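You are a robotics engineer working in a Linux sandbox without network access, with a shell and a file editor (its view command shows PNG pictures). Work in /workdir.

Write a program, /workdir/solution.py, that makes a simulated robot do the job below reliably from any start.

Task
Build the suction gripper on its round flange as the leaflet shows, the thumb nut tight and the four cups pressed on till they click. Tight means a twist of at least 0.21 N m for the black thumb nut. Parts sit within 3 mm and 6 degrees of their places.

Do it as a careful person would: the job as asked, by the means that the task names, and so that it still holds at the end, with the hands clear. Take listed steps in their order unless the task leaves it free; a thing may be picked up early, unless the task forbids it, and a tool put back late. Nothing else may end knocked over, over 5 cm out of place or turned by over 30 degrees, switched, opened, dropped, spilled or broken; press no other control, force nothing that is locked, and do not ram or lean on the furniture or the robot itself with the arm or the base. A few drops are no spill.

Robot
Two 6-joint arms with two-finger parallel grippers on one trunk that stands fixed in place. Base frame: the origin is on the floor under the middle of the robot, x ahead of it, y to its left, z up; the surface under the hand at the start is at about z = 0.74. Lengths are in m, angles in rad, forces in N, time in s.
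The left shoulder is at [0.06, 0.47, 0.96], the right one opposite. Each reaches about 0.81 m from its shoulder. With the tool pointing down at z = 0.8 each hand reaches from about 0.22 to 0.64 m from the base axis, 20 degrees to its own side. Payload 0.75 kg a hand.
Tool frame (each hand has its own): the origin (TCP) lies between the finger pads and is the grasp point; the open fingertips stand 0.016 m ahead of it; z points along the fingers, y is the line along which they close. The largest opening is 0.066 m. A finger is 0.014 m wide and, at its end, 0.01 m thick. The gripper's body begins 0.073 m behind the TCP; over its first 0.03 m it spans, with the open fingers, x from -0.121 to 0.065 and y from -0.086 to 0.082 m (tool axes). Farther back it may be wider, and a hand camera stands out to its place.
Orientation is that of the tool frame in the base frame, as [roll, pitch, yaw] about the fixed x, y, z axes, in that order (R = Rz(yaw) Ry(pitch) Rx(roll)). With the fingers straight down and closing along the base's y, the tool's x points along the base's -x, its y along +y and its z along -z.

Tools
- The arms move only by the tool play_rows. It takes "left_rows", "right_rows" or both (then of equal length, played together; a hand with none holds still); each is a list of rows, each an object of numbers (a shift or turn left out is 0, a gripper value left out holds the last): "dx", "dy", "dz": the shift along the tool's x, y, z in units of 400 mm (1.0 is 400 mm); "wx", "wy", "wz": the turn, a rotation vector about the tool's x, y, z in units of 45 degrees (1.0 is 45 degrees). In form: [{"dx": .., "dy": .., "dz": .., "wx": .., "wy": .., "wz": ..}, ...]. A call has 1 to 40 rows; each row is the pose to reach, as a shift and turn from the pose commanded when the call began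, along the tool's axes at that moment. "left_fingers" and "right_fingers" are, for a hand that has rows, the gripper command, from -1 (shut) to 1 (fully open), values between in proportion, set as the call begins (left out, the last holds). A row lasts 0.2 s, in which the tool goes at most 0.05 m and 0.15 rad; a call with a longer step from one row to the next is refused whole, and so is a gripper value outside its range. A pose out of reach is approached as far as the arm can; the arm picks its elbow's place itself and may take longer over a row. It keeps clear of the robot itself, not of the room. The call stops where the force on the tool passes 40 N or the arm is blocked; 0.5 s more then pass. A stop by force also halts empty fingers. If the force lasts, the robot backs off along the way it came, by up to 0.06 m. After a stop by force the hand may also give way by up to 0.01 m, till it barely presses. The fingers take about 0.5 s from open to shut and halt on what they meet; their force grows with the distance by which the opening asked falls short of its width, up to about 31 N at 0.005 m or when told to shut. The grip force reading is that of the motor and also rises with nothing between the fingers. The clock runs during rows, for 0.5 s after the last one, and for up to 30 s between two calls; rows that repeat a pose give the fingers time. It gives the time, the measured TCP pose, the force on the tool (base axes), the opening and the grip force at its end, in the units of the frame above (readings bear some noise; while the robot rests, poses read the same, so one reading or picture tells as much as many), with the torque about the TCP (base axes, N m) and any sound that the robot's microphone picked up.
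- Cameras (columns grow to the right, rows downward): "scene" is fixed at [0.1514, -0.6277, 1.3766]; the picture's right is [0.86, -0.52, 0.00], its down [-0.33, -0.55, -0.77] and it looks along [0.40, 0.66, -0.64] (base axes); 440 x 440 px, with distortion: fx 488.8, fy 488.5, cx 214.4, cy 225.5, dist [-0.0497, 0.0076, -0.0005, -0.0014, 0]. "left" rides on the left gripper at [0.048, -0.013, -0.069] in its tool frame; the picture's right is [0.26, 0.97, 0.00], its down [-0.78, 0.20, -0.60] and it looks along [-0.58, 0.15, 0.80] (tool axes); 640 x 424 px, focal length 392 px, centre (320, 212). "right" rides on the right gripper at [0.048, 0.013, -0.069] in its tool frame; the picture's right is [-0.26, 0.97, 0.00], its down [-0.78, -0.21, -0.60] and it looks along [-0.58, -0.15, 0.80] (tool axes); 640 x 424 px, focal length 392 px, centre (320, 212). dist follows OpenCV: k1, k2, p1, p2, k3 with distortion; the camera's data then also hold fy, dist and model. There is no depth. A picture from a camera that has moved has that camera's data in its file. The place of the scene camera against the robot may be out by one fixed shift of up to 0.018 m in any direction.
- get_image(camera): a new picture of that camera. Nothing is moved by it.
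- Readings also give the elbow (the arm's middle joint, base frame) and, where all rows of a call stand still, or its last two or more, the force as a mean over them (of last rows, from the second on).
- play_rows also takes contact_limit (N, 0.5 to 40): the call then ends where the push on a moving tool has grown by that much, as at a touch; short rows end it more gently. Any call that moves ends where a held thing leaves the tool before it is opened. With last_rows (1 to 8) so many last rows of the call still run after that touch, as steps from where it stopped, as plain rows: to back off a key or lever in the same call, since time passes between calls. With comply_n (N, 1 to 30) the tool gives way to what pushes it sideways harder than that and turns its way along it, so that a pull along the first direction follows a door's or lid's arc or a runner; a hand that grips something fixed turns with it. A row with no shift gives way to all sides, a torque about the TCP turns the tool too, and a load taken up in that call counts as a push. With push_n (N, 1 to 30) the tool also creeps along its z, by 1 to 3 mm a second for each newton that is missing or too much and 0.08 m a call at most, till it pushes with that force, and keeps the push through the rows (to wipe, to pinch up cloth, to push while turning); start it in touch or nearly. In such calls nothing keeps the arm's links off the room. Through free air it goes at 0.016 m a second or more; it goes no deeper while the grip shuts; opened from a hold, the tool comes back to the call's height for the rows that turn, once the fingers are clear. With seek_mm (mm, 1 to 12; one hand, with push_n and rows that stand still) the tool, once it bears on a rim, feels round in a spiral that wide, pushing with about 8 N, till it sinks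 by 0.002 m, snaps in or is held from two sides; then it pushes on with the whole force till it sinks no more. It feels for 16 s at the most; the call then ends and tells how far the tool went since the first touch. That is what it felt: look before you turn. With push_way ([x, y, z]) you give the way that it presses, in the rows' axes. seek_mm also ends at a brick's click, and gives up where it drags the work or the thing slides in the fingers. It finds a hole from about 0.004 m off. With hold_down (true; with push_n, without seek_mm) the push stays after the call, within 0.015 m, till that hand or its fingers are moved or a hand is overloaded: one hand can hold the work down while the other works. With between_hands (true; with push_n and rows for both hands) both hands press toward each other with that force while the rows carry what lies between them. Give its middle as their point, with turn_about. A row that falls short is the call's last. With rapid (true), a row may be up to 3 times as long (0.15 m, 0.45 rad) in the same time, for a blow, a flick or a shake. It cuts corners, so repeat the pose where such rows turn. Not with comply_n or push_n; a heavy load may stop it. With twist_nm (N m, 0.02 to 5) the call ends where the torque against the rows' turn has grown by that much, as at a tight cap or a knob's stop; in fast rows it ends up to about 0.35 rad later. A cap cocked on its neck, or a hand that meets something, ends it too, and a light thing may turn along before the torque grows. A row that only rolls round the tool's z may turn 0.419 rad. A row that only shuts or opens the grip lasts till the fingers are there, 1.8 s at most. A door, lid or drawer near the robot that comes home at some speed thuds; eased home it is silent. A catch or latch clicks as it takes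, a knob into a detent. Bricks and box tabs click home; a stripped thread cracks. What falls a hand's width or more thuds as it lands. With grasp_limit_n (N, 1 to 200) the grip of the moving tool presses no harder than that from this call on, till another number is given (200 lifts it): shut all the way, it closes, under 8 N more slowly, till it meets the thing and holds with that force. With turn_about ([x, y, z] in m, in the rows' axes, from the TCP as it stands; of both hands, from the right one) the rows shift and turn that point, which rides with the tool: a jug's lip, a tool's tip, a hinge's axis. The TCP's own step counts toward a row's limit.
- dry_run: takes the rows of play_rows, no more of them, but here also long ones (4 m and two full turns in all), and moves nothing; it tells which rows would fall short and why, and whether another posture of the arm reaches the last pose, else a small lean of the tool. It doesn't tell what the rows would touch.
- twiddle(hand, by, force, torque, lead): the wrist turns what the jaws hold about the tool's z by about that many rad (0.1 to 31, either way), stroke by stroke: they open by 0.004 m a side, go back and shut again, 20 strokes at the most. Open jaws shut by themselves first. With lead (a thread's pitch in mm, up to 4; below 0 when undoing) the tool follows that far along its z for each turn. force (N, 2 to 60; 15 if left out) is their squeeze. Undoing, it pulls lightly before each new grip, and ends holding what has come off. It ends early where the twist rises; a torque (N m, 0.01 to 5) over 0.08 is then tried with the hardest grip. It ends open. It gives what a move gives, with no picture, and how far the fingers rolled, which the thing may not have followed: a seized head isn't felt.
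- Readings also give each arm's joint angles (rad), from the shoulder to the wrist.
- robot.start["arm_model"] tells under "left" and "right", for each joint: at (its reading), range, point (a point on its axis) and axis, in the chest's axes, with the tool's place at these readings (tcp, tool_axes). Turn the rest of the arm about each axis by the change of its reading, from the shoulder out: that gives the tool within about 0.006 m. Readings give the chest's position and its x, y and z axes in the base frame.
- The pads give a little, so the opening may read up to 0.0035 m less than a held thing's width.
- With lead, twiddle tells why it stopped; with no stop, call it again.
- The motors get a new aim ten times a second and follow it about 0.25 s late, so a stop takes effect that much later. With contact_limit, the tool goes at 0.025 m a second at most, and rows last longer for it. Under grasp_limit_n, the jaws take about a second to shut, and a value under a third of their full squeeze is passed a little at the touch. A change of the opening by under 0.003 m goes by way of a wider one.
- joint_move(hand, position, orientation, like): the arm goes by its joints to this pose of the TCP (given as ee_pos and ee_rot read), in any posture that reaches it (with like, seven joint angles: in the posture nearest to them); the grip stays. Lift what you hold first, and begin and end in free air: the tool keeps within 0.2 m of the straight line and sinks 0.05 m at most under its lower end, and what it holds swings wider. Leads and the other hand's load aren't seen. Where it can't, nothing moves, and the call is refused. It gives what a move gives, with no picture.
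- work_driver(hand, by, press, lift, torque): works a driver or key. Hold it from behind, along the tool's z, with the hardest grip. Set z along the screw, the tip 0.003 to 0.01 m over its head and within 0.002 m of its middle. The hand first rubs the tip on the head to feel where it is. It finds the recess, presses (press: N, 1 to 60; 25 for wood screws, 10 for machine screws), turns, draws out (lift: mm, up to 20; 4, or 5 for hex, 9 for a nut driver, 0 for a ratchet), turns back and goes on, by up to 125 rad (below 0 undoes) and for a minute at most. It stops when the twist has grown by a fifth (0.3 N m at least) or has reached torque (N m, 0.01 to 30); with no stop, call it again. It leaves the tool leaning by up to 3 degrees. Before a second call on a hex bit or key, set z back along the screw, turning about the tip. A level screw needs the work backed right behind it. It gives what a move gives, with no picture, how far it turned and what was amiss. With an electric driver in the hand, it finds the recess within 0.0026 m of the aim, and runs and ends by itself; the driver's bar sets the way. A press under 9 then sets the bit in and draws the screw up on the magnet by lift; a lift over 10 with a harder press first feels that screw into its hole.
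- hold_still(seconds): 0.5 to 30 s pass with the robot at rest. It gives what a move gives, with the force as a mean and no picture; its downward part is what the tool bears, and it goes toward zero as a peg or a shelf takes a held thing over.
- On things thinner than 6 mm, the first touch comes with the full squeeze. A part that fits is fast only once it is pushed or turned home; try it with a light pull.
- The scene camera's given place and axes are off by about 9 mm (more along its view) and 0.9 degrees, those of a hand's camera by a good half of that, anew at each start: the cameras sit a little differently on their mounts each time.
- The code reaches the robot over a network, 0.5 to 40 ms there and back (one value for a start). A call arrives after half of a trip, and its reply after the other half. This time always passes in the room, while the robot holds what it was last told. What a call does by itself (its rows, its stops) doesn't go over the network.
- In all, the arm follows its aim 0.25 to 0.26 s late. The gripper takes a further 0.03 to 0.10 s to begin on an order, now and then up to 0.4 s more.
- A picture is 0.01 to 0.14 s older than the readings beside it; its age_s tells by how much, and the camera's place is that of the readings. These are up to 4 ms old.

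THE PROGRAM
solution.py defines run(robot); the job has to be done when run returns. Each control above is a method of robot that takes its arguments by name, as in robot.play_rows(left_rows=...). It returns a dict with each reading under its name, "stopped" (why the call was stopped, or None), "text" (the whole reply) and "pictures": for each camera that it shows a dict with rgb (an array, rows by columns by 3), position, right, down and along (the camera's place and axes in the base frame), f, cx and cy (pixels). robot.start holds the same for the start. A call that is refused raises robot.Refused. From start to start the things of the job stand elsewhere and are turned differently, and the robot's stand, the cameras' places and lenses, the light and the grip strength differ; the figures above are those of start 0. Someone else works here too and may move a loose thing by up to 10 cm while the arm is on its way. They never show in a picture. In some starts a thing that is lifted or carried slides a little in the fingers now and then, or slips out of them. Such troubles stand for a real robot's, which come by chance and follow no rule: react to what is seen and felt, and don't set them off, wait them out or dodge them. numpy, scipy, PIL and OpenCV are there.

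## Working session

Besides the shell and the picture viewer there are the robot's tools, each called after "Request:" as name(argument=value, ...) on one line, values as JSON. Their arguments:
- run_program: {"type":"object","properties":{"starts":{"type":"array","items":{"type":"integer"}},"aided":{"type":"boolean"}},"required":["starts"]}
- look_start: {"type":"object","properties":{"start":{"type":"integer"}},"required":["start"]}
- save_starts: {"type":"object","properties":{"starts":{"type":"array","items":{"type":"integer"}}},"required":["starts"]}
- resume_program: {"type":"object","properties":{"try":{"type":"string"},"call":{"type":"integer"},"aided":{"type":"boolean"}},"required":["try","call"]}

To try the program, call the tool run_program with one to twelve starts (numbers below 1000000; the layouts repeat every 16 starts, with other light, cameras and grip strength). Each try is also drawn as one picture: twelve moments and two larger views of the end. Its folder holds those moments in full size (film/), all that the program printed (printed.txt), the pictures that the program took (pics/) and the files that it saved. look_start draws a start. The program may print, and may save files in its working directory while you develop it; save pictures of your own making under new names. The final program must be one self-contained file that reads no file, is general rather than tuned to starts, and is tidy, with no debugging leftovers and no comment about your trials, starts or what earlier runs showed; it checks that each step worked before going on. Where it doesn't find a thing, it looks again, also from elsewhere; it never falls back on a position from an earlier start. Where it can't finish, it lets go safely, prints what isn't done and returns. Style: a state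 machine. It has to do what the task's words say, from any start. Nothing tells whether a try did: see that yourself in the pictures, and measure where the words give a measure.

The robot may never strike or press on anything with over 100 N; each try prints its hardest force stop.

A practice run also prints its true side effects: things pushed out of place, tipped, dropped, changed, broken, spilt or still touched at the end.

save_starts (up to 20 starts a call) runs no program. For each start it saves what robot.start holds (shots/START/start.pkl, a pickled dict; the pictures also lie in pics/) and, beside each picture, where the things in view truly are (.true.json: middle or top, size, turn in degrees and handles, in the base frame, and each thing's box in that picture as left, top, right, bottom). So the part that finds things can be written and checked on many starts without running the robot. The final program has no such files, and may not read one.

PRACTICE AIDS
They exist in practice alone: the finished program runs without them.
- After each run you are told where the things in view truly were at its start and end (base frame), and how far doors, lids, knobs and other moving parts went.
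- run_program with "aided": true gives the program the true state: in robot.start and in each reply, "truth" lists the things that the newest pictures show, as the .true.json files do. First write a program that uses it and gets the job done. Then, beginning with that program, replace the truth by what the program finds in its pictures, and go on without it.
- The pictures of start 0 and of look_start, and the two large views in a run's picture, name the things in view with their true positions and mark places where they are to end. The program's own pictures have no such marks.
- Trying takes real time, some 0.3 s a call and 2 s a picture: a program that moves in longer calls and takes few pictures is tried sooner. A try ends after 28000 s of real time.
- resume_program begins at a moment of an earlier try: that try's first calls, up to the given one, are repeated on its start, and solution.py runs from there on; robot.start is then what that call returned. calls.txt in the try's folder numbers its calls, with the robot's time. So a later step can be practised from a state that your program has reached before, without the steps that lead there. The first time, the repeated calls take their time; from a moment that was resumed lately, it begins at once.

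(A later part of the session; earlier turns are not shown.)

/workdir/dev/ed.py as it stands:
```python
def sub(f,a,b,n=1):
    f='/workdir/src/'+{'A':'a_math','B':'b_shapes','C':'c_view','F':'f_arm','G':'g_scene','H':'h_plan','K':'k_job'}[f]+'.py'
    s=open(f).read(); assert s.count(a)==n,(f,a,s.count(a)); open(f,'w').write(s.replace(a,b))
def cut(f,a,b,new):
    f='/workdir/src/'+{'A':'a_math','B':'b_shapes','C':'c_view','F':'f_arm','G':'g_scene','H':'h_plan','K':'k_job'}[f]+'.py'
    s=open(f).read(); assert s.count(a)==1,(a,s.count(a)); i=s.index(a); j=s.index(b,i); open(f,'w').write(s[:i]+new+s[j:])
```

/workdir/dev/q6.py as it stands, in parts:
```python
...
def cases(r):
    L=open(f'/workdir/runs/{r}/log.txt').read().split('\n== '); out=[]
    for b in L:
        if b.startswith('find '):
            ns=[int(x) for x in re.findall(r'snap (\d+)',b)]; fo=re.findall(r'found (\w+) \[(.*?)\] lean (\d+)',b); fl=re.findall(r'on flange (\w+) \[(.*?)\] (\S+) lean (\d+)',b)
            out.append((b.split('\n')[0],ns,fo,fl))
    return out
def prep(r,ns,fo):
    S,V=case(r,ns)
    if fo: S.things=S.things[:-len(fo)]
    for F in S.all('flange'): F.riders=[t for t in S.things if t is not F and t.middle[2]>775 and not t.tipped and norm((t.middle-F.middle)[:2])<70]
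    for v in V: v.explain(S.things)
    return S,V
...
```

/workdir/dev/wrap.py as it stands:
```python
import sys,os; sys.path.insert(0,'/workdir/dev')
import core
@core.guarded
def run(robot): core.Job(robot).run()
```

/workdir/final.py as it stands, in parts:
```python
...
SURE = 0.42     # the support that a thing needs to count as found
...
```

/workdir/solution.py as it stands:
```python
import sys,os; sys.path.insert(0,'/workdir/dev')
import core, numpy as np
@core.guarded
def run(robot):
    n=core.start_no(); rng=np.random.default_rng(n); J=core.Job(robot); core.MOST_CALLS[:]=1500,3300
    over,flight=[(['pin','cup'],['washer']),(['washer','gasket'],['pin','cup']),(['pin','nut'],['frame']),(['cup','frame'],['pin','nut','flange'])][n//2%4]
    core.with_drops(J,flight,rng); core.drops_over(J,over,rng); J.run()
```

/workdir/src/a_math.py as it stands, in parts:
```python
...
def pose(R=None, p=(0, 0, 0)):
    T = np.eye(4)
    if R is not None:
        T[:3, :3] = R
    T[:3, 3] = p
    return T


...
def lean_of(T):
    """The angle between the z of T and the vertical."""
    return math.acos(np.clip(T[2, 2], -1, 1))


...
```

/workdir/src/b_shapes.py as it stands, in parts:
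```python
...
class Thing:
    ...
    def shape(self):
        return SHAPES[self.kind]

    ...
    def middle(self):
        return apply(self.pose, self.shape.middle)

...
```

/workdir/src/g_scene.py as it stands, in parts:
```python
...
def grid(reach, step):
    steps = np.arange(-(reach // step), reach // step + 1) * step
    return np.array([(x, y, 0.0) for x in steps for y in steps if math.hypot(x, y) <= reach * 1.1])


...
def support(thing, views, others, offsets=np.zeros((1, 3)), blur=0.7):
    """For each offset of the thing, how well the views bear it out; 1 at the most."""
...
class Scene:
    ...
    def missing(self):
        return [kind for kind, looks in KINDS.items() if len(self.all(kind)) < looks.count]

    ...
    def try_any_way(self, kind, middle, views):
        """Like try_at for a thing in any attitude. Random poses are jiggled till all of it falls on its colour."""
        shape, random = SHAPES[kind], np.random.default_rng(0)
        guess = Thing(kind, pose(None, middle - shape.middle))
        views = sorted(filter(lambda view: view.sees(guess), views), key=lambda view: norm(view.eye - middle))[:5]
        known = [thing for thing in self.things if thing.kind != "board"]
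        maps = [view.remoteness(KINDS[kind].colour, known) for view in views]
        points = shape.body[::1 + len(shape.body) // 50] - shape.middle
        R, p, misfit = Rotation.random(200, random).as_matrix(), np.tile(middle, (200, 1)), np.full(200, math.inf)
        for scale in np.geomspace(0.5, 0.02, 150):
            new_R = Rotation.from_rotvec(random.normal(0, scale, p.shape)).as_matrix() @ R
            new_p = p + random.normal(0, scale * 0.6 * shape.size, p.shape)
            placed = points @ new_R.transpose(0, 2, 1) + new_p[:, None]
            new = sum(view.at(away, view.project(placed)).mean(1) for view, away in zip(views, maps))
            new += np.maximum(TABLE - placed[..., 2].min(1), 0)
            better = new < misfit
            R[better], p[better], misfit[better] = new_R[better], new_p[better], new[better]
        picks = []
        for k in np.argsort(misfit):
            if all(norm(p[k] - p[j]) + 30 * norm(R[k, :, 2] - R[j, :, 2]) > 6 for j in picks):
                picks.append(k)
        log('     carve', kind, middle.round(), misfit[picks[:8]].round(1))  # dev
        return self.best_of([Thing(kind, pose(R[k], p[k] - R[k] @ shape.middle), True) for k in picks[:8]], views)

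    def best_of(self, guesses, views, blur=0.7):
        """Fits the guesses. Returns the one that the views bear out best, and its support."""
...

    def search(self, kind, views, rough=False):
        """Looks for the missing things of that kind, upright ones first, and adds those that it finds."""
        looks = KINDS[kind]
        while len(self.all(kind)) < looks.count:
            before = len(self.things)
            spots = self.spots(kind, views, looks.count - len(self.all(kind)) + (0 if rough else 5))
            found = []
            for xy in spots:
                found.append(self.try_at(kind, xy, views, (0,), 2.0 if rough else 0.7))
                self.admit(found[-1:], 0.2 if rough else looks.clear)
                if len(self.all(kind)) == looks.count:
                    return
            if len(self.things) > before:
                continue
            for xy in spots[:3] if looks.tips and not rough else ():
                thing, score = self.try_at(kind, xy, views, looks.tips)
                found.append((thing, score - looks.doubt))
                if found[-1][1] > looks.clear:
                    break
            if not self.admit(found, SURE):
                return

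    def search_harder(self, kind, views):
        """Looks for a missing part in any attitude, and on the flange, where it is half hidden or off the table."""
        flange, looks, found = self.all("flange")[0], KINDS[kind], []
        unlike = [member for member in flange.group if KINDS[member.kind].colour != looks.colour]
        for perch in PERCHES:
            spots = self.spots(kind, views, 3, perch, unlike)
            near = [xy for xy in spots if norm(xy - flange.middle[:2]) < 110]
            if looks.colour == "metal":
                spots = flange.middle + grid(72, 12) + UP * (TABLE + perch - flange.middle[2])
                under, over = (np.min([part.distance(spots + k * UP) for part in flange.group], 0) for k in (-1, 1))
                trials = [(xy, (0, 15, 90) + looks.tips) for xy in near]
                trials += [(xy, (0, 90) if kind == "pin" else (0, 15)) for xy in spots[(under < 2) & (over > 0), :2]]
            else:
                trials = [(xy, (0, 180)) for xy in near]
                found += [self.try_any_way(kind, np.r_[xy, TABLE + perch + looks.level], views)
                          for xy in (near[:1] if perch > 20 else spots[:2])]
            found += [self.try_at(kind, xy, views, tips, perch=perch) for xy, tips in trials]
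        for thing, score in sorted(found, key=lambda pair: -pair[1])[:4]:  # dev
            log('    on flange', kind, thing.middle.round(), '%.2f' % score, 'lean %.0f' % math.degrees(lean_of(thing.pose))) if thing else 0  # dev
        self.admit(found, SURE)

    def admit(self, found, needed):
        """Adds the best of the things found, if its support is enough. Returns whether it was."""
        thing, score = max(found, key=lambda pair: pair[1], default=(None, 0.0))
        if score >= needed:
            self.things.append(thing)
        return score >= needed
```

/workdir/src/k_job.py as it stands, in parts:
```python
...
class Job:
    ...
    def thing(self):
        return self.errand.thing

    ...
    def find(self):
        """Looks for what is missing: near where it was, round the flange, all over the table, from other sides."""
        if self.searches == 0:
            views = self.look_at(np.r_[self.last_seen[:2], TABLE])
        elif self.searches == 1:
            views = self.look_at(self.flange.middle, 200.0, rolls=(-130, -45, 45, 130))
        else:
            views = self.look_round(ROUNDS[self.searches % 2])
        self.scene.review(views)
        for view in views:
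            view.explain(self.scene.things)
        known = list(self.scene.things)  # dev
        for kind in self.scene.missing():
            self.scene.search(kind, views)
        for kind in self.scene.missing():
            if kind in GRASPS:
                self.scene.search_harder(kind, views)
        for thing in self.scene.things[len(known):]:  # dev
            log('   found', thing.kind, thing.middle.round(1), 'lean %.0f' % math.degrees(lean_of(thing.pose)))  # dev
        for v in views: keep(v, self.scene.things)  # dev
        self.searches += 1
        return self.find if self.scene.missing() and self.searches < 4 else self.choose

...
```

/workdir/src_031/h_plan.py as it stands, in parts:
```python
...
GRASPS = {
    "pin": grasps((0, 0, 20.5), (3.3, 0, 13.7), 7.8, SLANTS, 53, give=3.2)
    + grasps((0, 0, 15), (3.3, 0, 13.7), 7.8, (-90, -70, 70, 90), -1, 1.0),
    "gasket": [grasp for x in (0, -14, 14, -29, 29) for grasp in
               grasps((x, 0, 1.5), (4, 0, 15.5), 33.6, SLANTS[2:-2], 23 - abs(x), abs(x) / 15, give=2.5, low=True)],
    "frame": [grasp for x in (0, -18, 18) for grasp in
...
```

```bash
cd /workdir; sed -n 1,212p src/b_shapes.py; sed -n 300,346p src/k_job.py
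```

```text
# ---------------------------------------------------------------- shapes


def ring(x, y, z, r, spacing=2.0):
    """Points and tangents of a level circle."""
    n = max(14, int(2 * math.pi * r / spacing))
    a = (np.arange(n) + 0.5) * 2 * math.pi / n
    return np.c_[x + r * np.cos(a), y + r * np.sin(a), z + 0 * a, -np.sin(a), np.cos(a), 0 * a]


def line(a, b, spacing=2.5):
    """Points and tangents of a straight edge."""
    a, b = np.array(a, float), np.array(b, float)
    n = max(2, int(norm(b - a) / spacing))
    u = (np.arange(n)[:, None] + 0.5) / n
    return np.c_[a + (b - a) * u, np.tile(unit(b - a), (n, 1))]


def outline(x0, x1, y0, y1, z, spacing=2.5):
    c = [(x0, y0, z), (x1, y0, z), (x1, y1, z), (x0, y1, z)]
    return np.vstack([line(c[i - 1], c[i], spacing) for i in range(4)])


def uprights(x0, x1, y0, y1, z0, z1):
    return np.vstack([line((x, y, z0), (x, y, z1)) for x in (x0, x1) for y in (y0, y1)])


class Shape:
    """A solid of boxes (x0, x1, y0, y1, z0, z1) and cones (x, y, r0, r1, z0, z1), and its edges."""

    def __init__(self, edges, boxes=(), cones=(), period=0.0, bore=np.zeros((0, 6))):
        self.edges = np.vstack(edges)
        self.bore = bore        # an edge at the bottom of a funnel in its top
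        self.boxes = np.array(boxes, float).reshape(-1, 6)
        self.cones = np.array(cones, float).reshape(-1, 6)
        self.period = period    # the turn after which it looks the same; 0 if it is round
        rims = [np.vstack([outline(*b[:4], z, 5) for z in b[4:]]) for b in self.boxes]
        rims += [np.vstack([ring(x, y, z0, r0), ring(x, y, z1, r1)]) for x, y, r0, r1, z0, z1 in self.cones]
        self.seams = np.vstack(rims)    # all edges of its pieces, also those that are too faint for a fit
        self.flanks = np.array([(x, y, r0 + (r1 - r0) * (z - z0) / (z1 - z0), z, (r1 - r0) / (z1 - z0))
                                for x, y, r0, r1, z0, z1 in self.cones if z1 - z0 > 4.5
                                for z in np.arange(z0 + 0.8, z1 - 0.5, 1.5)]).reshape(-1, 5).T
        self.skins = [rim[:, :3] for rim in rims]
        self.skin = np.vstack(self.skins)
        self.body = np.vstack(self.skins[:len(self.boxes) or None])     # the part of that which is of one colour
        self.height = self.skin[:, 2].max()
        self.radius = norm(self.skin[:, :2], axis=1).max()
        self.middle = np.array([0, 0, self.height / 2])
        self.size = math.hypot(self.radius, self.height / 2)

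    def contours(self, eye, seams=False):
        """The fixed edges and the silhouette lines of the cones that the eye sees."""
        x, y, r, z, slope = self.flanks
        ex, ey = eye[0] - x, eye[1] - y
        cosine = (r + slope * (eye[2] - z)) / (np.hypot(ex, ey) + 1e-9)
        angles = np.arctan2(ey, ex) + np.array([[-1], [1]]) * np.arccos(np.minimum(np.maximum(cosine, -1), 1))
        c, s = np.cos(angles), np.sin(angles)
        flanks = np.stack([x + r * c, y + r * s, z + 0 * c, slope * c, slope * s, 1 + 0 * c], -1)
        edges = np.concatenate([self.edges, *flanks[:, np.abs(cosine) < 1]] + [self.seams] * seams)
        return np.concatenate([edges[~self.hides(edges[:, :3], eye)],
                               self.bore[unit(eye - self.bore[:, :3])[:, 2] > 0.6]])

    def hides(self, points, eye, skin=0.06):
        """Which points this solid hides from the eye."""
        p = points.T
        d = eye[:, None] - p + 1e-9
        hidden = np.zeros(len(points), bool)
        if len(self.boxes):
            t0, t1 = (self.boxes[:, ::2, None] + skin - p) / d, (self.boxes[:, 1::2, None] - skin - p) / d
            near, far = np.minimum(t0, t1).max(1), np.maximum(t0, t1).min(1)
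            hidden |= (np.maximum(near, 0) < np.minimum(far, 1)).any(0)
        if len(self.cones):
            x, y, r0, r1, z0, z1 = self.cones.T[:, :, None]
            t0, t1 = (z0 + skin - p[2]) / d[2], (z1 - skin - p[2]) / d[2]
            near, far = np.maximum(np.minimum(t0, t1), 0), np.minimum(np.maximum(t0, t1), 1)
            slope = (r1 - r0) / (z1 - z0)
            x, y, r, dr = p[0] - x, p[1] - y, r0 - skin + slope * (p[2] - z0), slope * d[2]
            a, b, c = d[0] ** 2 + d[1] ** 2 - dr ** 2, x * d[0] + y * d[1] - r * dr, x * x + y * y - r * r
            t = np.array([near, far, np.minimum(np.maximum(-b / (a + 1e-9), near), far)])
            hidden |= ((near < far) & (((a * t + 2 * b) * t + c).min(0) < 0)).any(0)
        return hidden

    def distance(self, points, skip=0):
        """Roughly how far the points are from the solid, leaving out its first few boxes."""
        p = np.ascontiguousarray(points.T)
        low, high = self.boxes[skip:, ::2, None], self.boxes[skip:, 1::2, None]
        to_boxes = (np.maximum(np.maximum(low - p, p - high), 0) ** 2).sum(1)
        x, y, r0, r1, z0, z1 = self.cones.T[:, :, None]
        z = np.minimum(np.maximum(p[2], z0), z1)
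        out = np.sqrt((p[0] - x) ** 2 + (p[1] - y) ** 2) - r0 - (r1 - r0) / (z1 - z0) * (z - z0)
        return np.sqrt(np.vstack([to_boxes, np.maximum(out, 0) ** 2 + (p[2] - z) ** 2]).min(0))


HOLE_X = 27.0       # the pins stand this far to either side of the stud
BLOCK_TOP = 42.0
STUD_TOP = 74.0
BARBS = [(x, y) for x in (-55.0, 55.0) for y in (-34.0, 34.0)]
BOARD_PEGS = [(x, 30.0) for x in (-75.0, -25.0, 25.0, 75.0)]

SHAPES = {
    "flange": Shape(
        [ring(0, 0, 9.6, 51.7, 3.5), outline(-38, 38, -19.9, 19.9, BLOCK_TOP), uprights(-38, 38, -19.9, 19.9, 12, 40)]
        + [ring(x, 0, BLOCK_TOP, 4.2, 1.3) for x in (-HOLE_X, HOLE_X)]
        + [ring(x, y, 11.2, 4.85) for x in (-20, 20) for y in (-36, 36)],
        boxes=[(-38, 38, -19.9, 19.9, 9.6, BLOCK_TOP)],
        cones=[(0, 0, 51.7, 51.7, 0, 9.6), (0, 0, 3.7, 3.7, BLOCK_TOP, STUD_TOP)], period=math.pi),
    "pin": Shape([ring(0, 0, 30, 2.85, 1), ring(0, 0, 29, 3.95, 1.2), ring(0, 0, 1, 3.95), ring(0, 0, 0, 2.85)],
                 cones=[(0, 0, 2.85, 3.95, 0, 1), (0, 0, 3.95, 3.95, 1, 29), (0, 0, 3.95, 2.85, 29, 30)]),
    "gasket": Shape(
        [outline(-37.8, 37.8, -16.8, 16.8, 3.9)] + [ring(x, 0, 3.9, 4.75, 1.5) for x in (-HOLE_X, 0, HOLE_X)],
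        boxes=[(-37.8, 37.8, -16.8, 16.8, 0, 3.9)], period=math.pi),
    "frame": Shape(
        [line((-45, y, 11.3), (45, y, 11.3)) for y in (-15.9, 15.9)]
        + [line((s * 64.8, -45.7, 11.3), (s * 64.8, 45.7, 11.3)) for s in (-1, 1)]
        + [line((s * 45, t * 16, 11.3), (s * 45, t * 45.7, 11.3)) for s in (-1, 1) for t in (-1, 1)]
        + [line((s * 45, t * 45.7, 11.3), (s * 64.8, t * 45.7, 11.3)) for s in (-1, 1) for t in (-1, 1)]
        + [ring(x, 0, 11.3, 4.5, 1.3) for x in (-HOLE_X, 0, HOLE_X)]
        + [ring(x, y, 35.3, 3.4) for x, y in BARBS],
        boxes=[(-45, 45, -15.9, 15.9, 0, 11.3), (-64.8, -45, -45.7, 45.7, 0, 11.3), (45, 64.8, -45.7, 45.7, 0, 11.3)],
        cones=[c for x, y in BARBS for c in ((x, y, 6.05, 6.05, 17, 24.9), (x, y, 3.4, 3.4, 24.9, 35.3),
                                             (x, y, 7.5, 7.5, 12.6, 17))], period=math.pi),
    "washer": Shape([ring(0, 0, 4, 12, 1.5), ring(0, 0, 4, 4.1, 1.2)], cones=[(0, 0, 12, 12, 0, 4)]),
    "nut": Shape([ring(0, 0, 15, 15.7), ring(0, 0, 3.5, 15.7), ring(0, 0, 0, 8.3), ring(0, 0, 15, 4, 1.2),
                  ring(0, 0, 0, 4, 1.2)], cones=[(0, 0, 15.7, 15.7, 3.5, 15), (0, 0, 8.3, 8.3, 0, 3.5)]),
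    "cup": Shape([ring(0, 0, 27.4, 16.6), ring(0, 0, 15.5, 14.2), ring(0, 0, 0, 8.35)],
                 cones=[(0, 0, 8.35, 8.35, 0, 12.5), (0, 0, 8.35, 14.2, 12.5, 15.5),
                        (0, 0, 14.2, 7.7, 15.5, 19.3), (0, 0, 7.7, 16.6, 19.3, 27.4)],
                 bore=ring(0, 0, 20.15, 2.9, 0.8)),
    "board": Shape(
        [outline(-100, 100, -60, 60, 8, 4), outline(-90, -0.2, -45, -21, 17.8, 4), outline(46, 57.7, -52, -15, 17.8, 4)]
        + [ring(x, -33, 17.8, 4.5) for x in (-70, -25)],
        boxes=[(-100, 100, -60, 60, 0, 8), (-90, -0.2, -45, -21, 8, 17.8), (46, 57.7, -52, -15, 8, 17.8)],
        cones=[(x, y, 3.5, 3.5, 8, 17.8) for x, y in BOARD_PEGS], period=2 * math.pi),
    "rest": Shape([outline(-21.9, 21.9, -19.8, 19.8, 13.8), uprights(-21.9, 21.9, -19.8, 19.8, 0, 13.8)],
                  boxes=[(-21.9, 21.9, -19.8, 19.8, 0, 13.8)], period=math.pi),
}


@dataclass
class Kind:
    """How things of one kind show in a picture, and how they may lie."""
    count: int
    colour: str
    level: float        # the height of the coloured patch
    area: float         # and its size
    tips: tuple = ()    # the angles (degrees) by which one may lie tipped, besides upright
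    clear: float = 0.7          # the support beyond which no other pose need be tried
    off_colour: float = 0.3     # what an edge counts that lacks the colour
    doubt: float = 0.12         # by how much the support of a tipped one is marked down


KINDS = {
    "board": Kind(1, "wood", 8, 24000),
    "flange": Kind(1, "metal", 14, 9500),
    "frame": Kind(1, "blue", 9, 7200, (12, 25, 90, 180), 0.55, 0.6),
    "gasket": Kind(1, "red", 5, 2500, (15, 30, 45, 65, 85)),
    "cup": Kind(4, "orange", 19, 1050, (70, 180, 35, 110, 145)),
    "rest": Kind(1, "wood", 9, 2200, (), 0.6),
    "nut": Kind(1, "black", 9, 1000, (90, 180, 20, 45), 0.55, 0.7),
    "washer": Kind(1, "metal", 3, 450, (20, 45, 70)),
    "pin": Kind(2, "metal", 29.5, 55, (90, 65), 0.5, 0.8, 0.0),
}


@dataclass(eq=False)
class Thing:
    kind: str
    pose: np.ndarray
    tipped: bool = False
    riders: list = field(default_factory=list)      # the parts mounted on it

    @property
    def shape(self):
        return SHAPES[self.kind]

    @property
    def middle(self):
        return apply(self.pose, self.shape.middle)

    @property
    def skin(self):
        return apply(self.pose, self.shape.skin)

    @property
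    def group(self):
        return [self] + self.riders

    def distance(self, points, skip=0):
        return self.shape.distance(apply(inv(self.pose), points), skip)

    def put(self, T):
        """Gives the thing a new pose; its riders go along."""
        motion = T @ inv(self.pose)
        for thing in self.riders:
            thing.pose = motion @ thing.pose
        self.pose = T


# One finger in the tool frame, with y counted from its pad: its corners and its sharpest edges.
TIP = np.array([0.0, 0.0, 16.2])    # the middle between the fingertips
FINGER = np.array([(-1.6, 0, 16.2), (8.3, 0, 16.2), (8.3, 2, 16.2), (-1.6, 2, 16.2), (14.3, 15.3, -14),
                   (-28.4, 7.4, -58), (8.3, 7.4, -58), (23, 34.7, -58), (-28.4, 34.7, -58)])
FINGER_EDGES = np.vstack([line((-2.3, 0.15, 14.2), (-18.29, 4.6, -30), 1.5), line((0, 0, 16.24), (7, 0, 16.24), 0.6),
                          line((8.87, 3.33, 13), (14.25, 15.25, -14), 1.2)])


def both_fingers(points, opening):
    """Points of one finger (with or without tangents), placed on either finger."""
    placed = points.copy()
    placed[:, 1] += opening / 2
    return placed, placed * np.array([1, -1, 1, 1, -1, 1])[:points.shape[1]]
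            view = self.look(arm)
            there = self.scene.track(thing, [view])
            log('  seen', there, (thing.middle - before).round(1), 'sup %.2f' % support(thing, [view], self.scene.things)[0]); keep(view, self.scene.things)  # dev
            if not there:
                self.scene.glaring.append(thing.middle)
                return self.lose(thing)
            if norm(thing.middle - planned) > 5:
                break
            take.tool, take.thing = self.planner.over_floor(thing.pose @ offset, take.opening)[0], thing.pose
            if distance < 60 and norm(thing.middle - before) < 1.5:
                return self.grasp if self.errand.grasp else self.shove
        return self.choose

    def lower(self, T, steps, way):
        """Brings the hand down to T along that way, in steps that take up its errors, or till it meets something.

        Returns how far it is short.
        """
        arm = self.arm
        for distance in steps + (0, 0, 0):
            if not arm.move(shifted(T, -distance * way), pace=8):
                return math.inf
            log('    down', distance, err(arm, shifted(T, -distance * way)), 'fz %.1f' % arm.force[2])  # dev
            short = gap(arm.tool, T)[:3] @ way
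            if short < 1 or short > distance + 1 and arm.force[2] + arm.load > PRESSING:
                break
        return short

    def grasp(self):
        arm, thing, take, grasp = self.arm, self.thing, self.errand.take, self.errand.grasp
        if self.lower(take.tool, (10, 3), take.tool[:3, 2]) < grasp.give:
            arm.grip(0)
            log('  shut', err(arm, take.tool), state(arm))  # dev
            if grasp.fits(arm.opening):
                planned, found = inv(take.tool) @ thing.pose, inv(arm.tool) @ thing.pose
                self.hold = self.gripped = shifted(planned, (found - planned)[:3, 3] * (1, 0, 1))
                self.width, self.tries, arm.clicked = arm.opening, 0, False
                self.scene.things = [other for other in self.scene.things if other not in thing.group]
                return self.drag if thing.kind == "flange" else self.lift
        self.planner.tried.append(take.tool)
        self.let_go(take.opening)
        return self.lose(thing)

    def drag(self):
        """Slides the flange over the mat: out of the way, or nearer if it is too far out for the arm to lift."""
        arm, errand = self.arm, self.errand
        shift = self.planner.drag_in(arm, self.thing, arm.tool) if errand.shift is None else errand.shift
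```

```bash
cd /workdir/dev; export OMP_NUM_THREADS=1 OPENBLAS_NUM_THREADS=1; cat > _e.py <<'E'
from ed import *
sub('G','''    def search(self, kind, views, rough=False):
''','''    def search(self, kind, views, rough=False, thorough=False):
''')
sub('G','''            if not self.admit(found, SURE):
                return

    def search_harder(self, kind, views):
        """Looks for a missing part in any attitude, and on the flange, where it is half hidden or off the table."""
''','''            if thorough and not any(score >= (looks.clear if thing.tipped else SURE) for thing, score in found if thing):
                found += self.try_harder(kind, views)
            if not self.admit(found, SURE):
                return

    def try_harder(self, kind, views):
        """Tries a part in any attitude, and on the flange, where it is half hidden or off the table."""
''')
sub('G','''if thing else 0  # dev
        self.admit(found, SURE)
''','''if thing else 0  # dev
        return found
''')
sub('G','''        return self.best_of([Thing(kind, pose(R[k], p[k] - R[k] @ shape.middle), True) for k in picks[:8]], views)
''','''        thing, score = self.best_of([Thing(kind, pose(R[k], p[k] - R[k] @ shape.middle), True) for k in picks[:8]], views)
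        if score < STILL_THERE:
            return thing, score
        return self.best_of([Thing(kind, thing.pose @ pose(None, slide), True) for slide in grid(10, 5)], views)
''')
sub('K','''            self.scene.search(kind, views)
        for kind in self.scene.missing():
            if kind in GRASPS:
                self.scene.search_harder(kind, views)
''','''            self.scene.search(kind, views, thorough=kind in GRASPS)
''')
E
python3 _e.py; grep -n "^GRASPS" -A12 ../src/h_plan.py | head -40
cat > q8.py <<'E'
from q6 import *
for a in sys.argv[1:]:
    r,k=(a+':').split(':')[:2]; m=0
    for name,ns,fo,fl in cases(r):
        if k and name.split()[1]!=k or not ns: continue
        S,V=prep(r,ns,fo)
        for kind in S.missing():
            if kind not in GRASPS or (fo and fo[0][2]=='0' and not fl): continue
            m+=1
            if m>4: continue
            t0=time.time(); n=len(S.things); S.search(kind,V,thorough=True); t=S.things[n:]
            f=lambda t:[('%.2f'%support(t,V,S.things)[0],t.middle.round().astype(int).tolist(),round(math.degrees(lean_of(t.pose)))) for t in t]
            print(r,name,kind,len(V),'| was',[(x[1].split(),x[2]) for x in fo],[x[2] for x in fl[:1]],'| now',f(t),'%.0fs'%(time.time()-t0),flush=True)
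E
(timeout 500 python3 -u q8.py 030_start1008:351 032_start1026 032_start1023  > /tmp/o1 &  timeout 500 python3 -u q8.py 032_start1029 030_start1010 030_start1012 032_start1022 > /tmp/o2; wait); cat /tmp/o1 /tmp/o2
```

```text
61:GRASPS = {
62-    "pin": grasps((0, 0, 20.5), (3.3, 0, 13.7), 7.8, SLANTS, 53, give=3.2)
63-    + grasps((0, 0, 15), (3.3, 0, 13.7), 7.8, (-90, -70, 70, 90), -1, 1.0),
64-    "gasket": [grasp for x in (0, -14, 14, -29, 29) for grasp in
65-               grasps((x, 0, 1.5), (4, 0, 15.5), 33.6, SLANTS[2:-2], 23 - abs(x), abs(x) / 15, give=2.5, low=True)],
66-    "frame": [grasp for x in (0, -18, 18) for grasp in
67-              grasps((x, 0, 6), (3.3, 0, 13), 31.8, SLANTS[2:-2], 15 - abs(x), abs(x) / 12, low=True)]
68-    + [grasp for y in (-36, -28, 28, 36) for grasp in
69-       grasps((55, y, 6), (3.3, 0, 13), 19.8, SLANTS[2:-2], -1, abs(y) / 10, deg(90), low=True)],
70-    "washer": grasps((0, 0, 1.5), (4.5, 0, 15.5), 24, SLANTS[2:-2], 23, give=2.5, low=True),
71-    "nut": grasps((0, 0, 7.5), (3, 0, 12), 31.6, SLANTS, 30, low=True)
72-    + grasps((0, 0, 9), (3, 0, 12), 31.6, np.r_[67.5:293:7.5], -1, 1.0),
73-    "cup": grasps((0, 0, 27), (2, 0, -1), 31, SLANTS, 38, give=8.0)
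030_start1008 find 351 t 712 gasket 14 | was [(['454.2', '84.1', '780.6'], '56')] ['0.64'] | now [('0.57', [455, 87, 777], 52)] 32s
032_start1026 find 65 t 156 pin 3 | was [(['261.4', '-18.4', '743.9'], '90')] [] | now [('0.47', [262, -19, 744], 90)] 1s
032_start1026 find 140 t 282 pin 3 | was [(['354.5', '260.', '743.9'], '90')] [] | now [('0.51', [355, 260, 744], 90)] 1s
032_start1026 find 221 t 430 gasket 3 | was [(['359.4', '8.', '766.1'], '59')] ['0.57'] | now [('0.61', [360, 8, 766], 60)] 39s
032_start1026 find 243 t 502 gasket 3 | was [(['388.5', '11.8', '775.6'], '68')] [] | now [('0.64', [374, 10, 752], 1)] 38s
032_start1023 find 350 t 513 frame 3 | was [] ['0.30'] | now [('0.63', [422, 289, 793], 31)] 78s
032_start1023 find 356 t 526 frame 4 | was [] ['0.25'] | now [('0.64', [422, 289, 794], 31)] 99s
032_start1023 find 365 t 576 frame 14 | was [] ['0.22'] | now [('0.65', [422, 289, 793], 31)] 101s
032_start1023 find 394 t 676 frame 14 | was [] ['0.26'] | now [('0.56', [422, 289, 794], 31)] 92s
032_start1029 find 104 t 183 pin 3 | was [(['331.1', '-63.3', '743.9'], '90')] [] | now [('0.55', [331, -63, 744], 90)] 2s
032_start1029 find 347 t 547 washer 3 | was [(['284.4', '1.5', '752.8'], '1')] ['0.63'] | now [('0.63', [284, 1, 753], 1)] 63s
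032_start1029 find 417 t 685 nut 3 | was [(['303.4', '23.6', '806.3'], '1')] ['0.45'] | now [('0.43', [303, 24, 806], 1)] 22s
032_start1029 find 647 t 1134 cup 3 | was [] [] | now [('0.54', [533, -310, 753], 76)] 7s
030_start1010 find 52 t 137 pin 3 | was [(['334.7', '36.6', '785.8'], '90')] ['0.50'] | now [('0.50', [334, 37, 786], 90)] 36s
030_start1010 find 146 t 295 pin 3 | was [(['590.2', '-180.1', '752.3'], '58')] [] | now [] 31s
030_start1010 find 156 t 329 pin 3 | was [(['377.6', '152.4', '763.9'], '23')] ['0.44'] | now [] 20s
030_start1010 find 166 t 380 pin 3 | was [] ['0.41'] | now [('0.41', [386, 130, 786], 90)] 39s
030_start1012 find 94 t 185 pin 3 | was [] ['0.36'] | now [('0.36', [310, 0, 786], 90)] 29s
030_start1012 find 101 t 205 pin 14 | was [] ['0.39'] | now [('0.40', [310, 1, 786], 90)] 58s
030_start1012 find 130 t 304 pin 14 | was [(['310.2', '0.4', '786.1'], '90')] ['0.50'] | now [('0.50', [310, 0, 786], 90)] 38s
030_start1012 find 275 t 636 pin 3 | was [] ['0.22'] | now [] 19s
032_start1022 find 91 t 173 pin 3 | was [(['535.1', '111.1', '743.9'], '90')] [] | now [('0.53', [535, 111, 744], 90)] 1s
032_start1022 find 113 t 227 pin 3 | was [(['521.9', '137.', '744.'], '90')] [] | now [('0.56', [522, 137, 744], 90)] 1s
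032_start1022 find 145 t 274 pin 3 | was [(['290.', '370.4', '744.'], '90')] [] | now [('0.55', [290, 370, 744], 90)] 1s
032_start1022 find 267 t 462 frame 3 | was [] ['0.30'] | now [('0.61', [463, 107, 789], 28)] 71s
```

```bash
cd /workdir; python3 dev/build.py; cp dev/wrap.py solution.py; rm -rf src_033; cp -r src src_033
```

```text
long 1304 122 thing, score = self.best_of([Thing(kind, pose(R[k], p[k] - R[k] @ shap
long 1355 121 if thorough and not any(score >= (looks.clear if thing.tipped else SUR
unused: []
undefined: set()
2534 lines
```

```bash
cd /workdir/dev; cat > _e.py <<'E'
from ed import *
sub('G','''        thing, score = self.best_of([Thing(kind, pose(R[k], p[k] - R[k] @ shape.middle), True) for k in picks[:8]], views)
''','''        guesses = [Thing(kind, pose(R[k], p[k] - R[k] @ shape.middle), True) for k in picks[:8]]
        thing, score = self.best_of(guesses, views)
''')
sub('G','''            if thorough and not any(score >= (looks.clear if thing.tipped else SURE) for thing, score in found if thing):
                found += self.try_harder(kind, views)
''','''            plain = any(score >= (looks.clear if thing.tipped else SURE) for thing, score in found if thing)
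            if thorough and not plain:
                found += self.try_harder(kind, views)
''')
E
python3 _e.py; cd ..; python3 dev/build.py; rm -rf src_033; cp -r src src_033
```

```text
unused: []
undefined: set()
2536 lines
```

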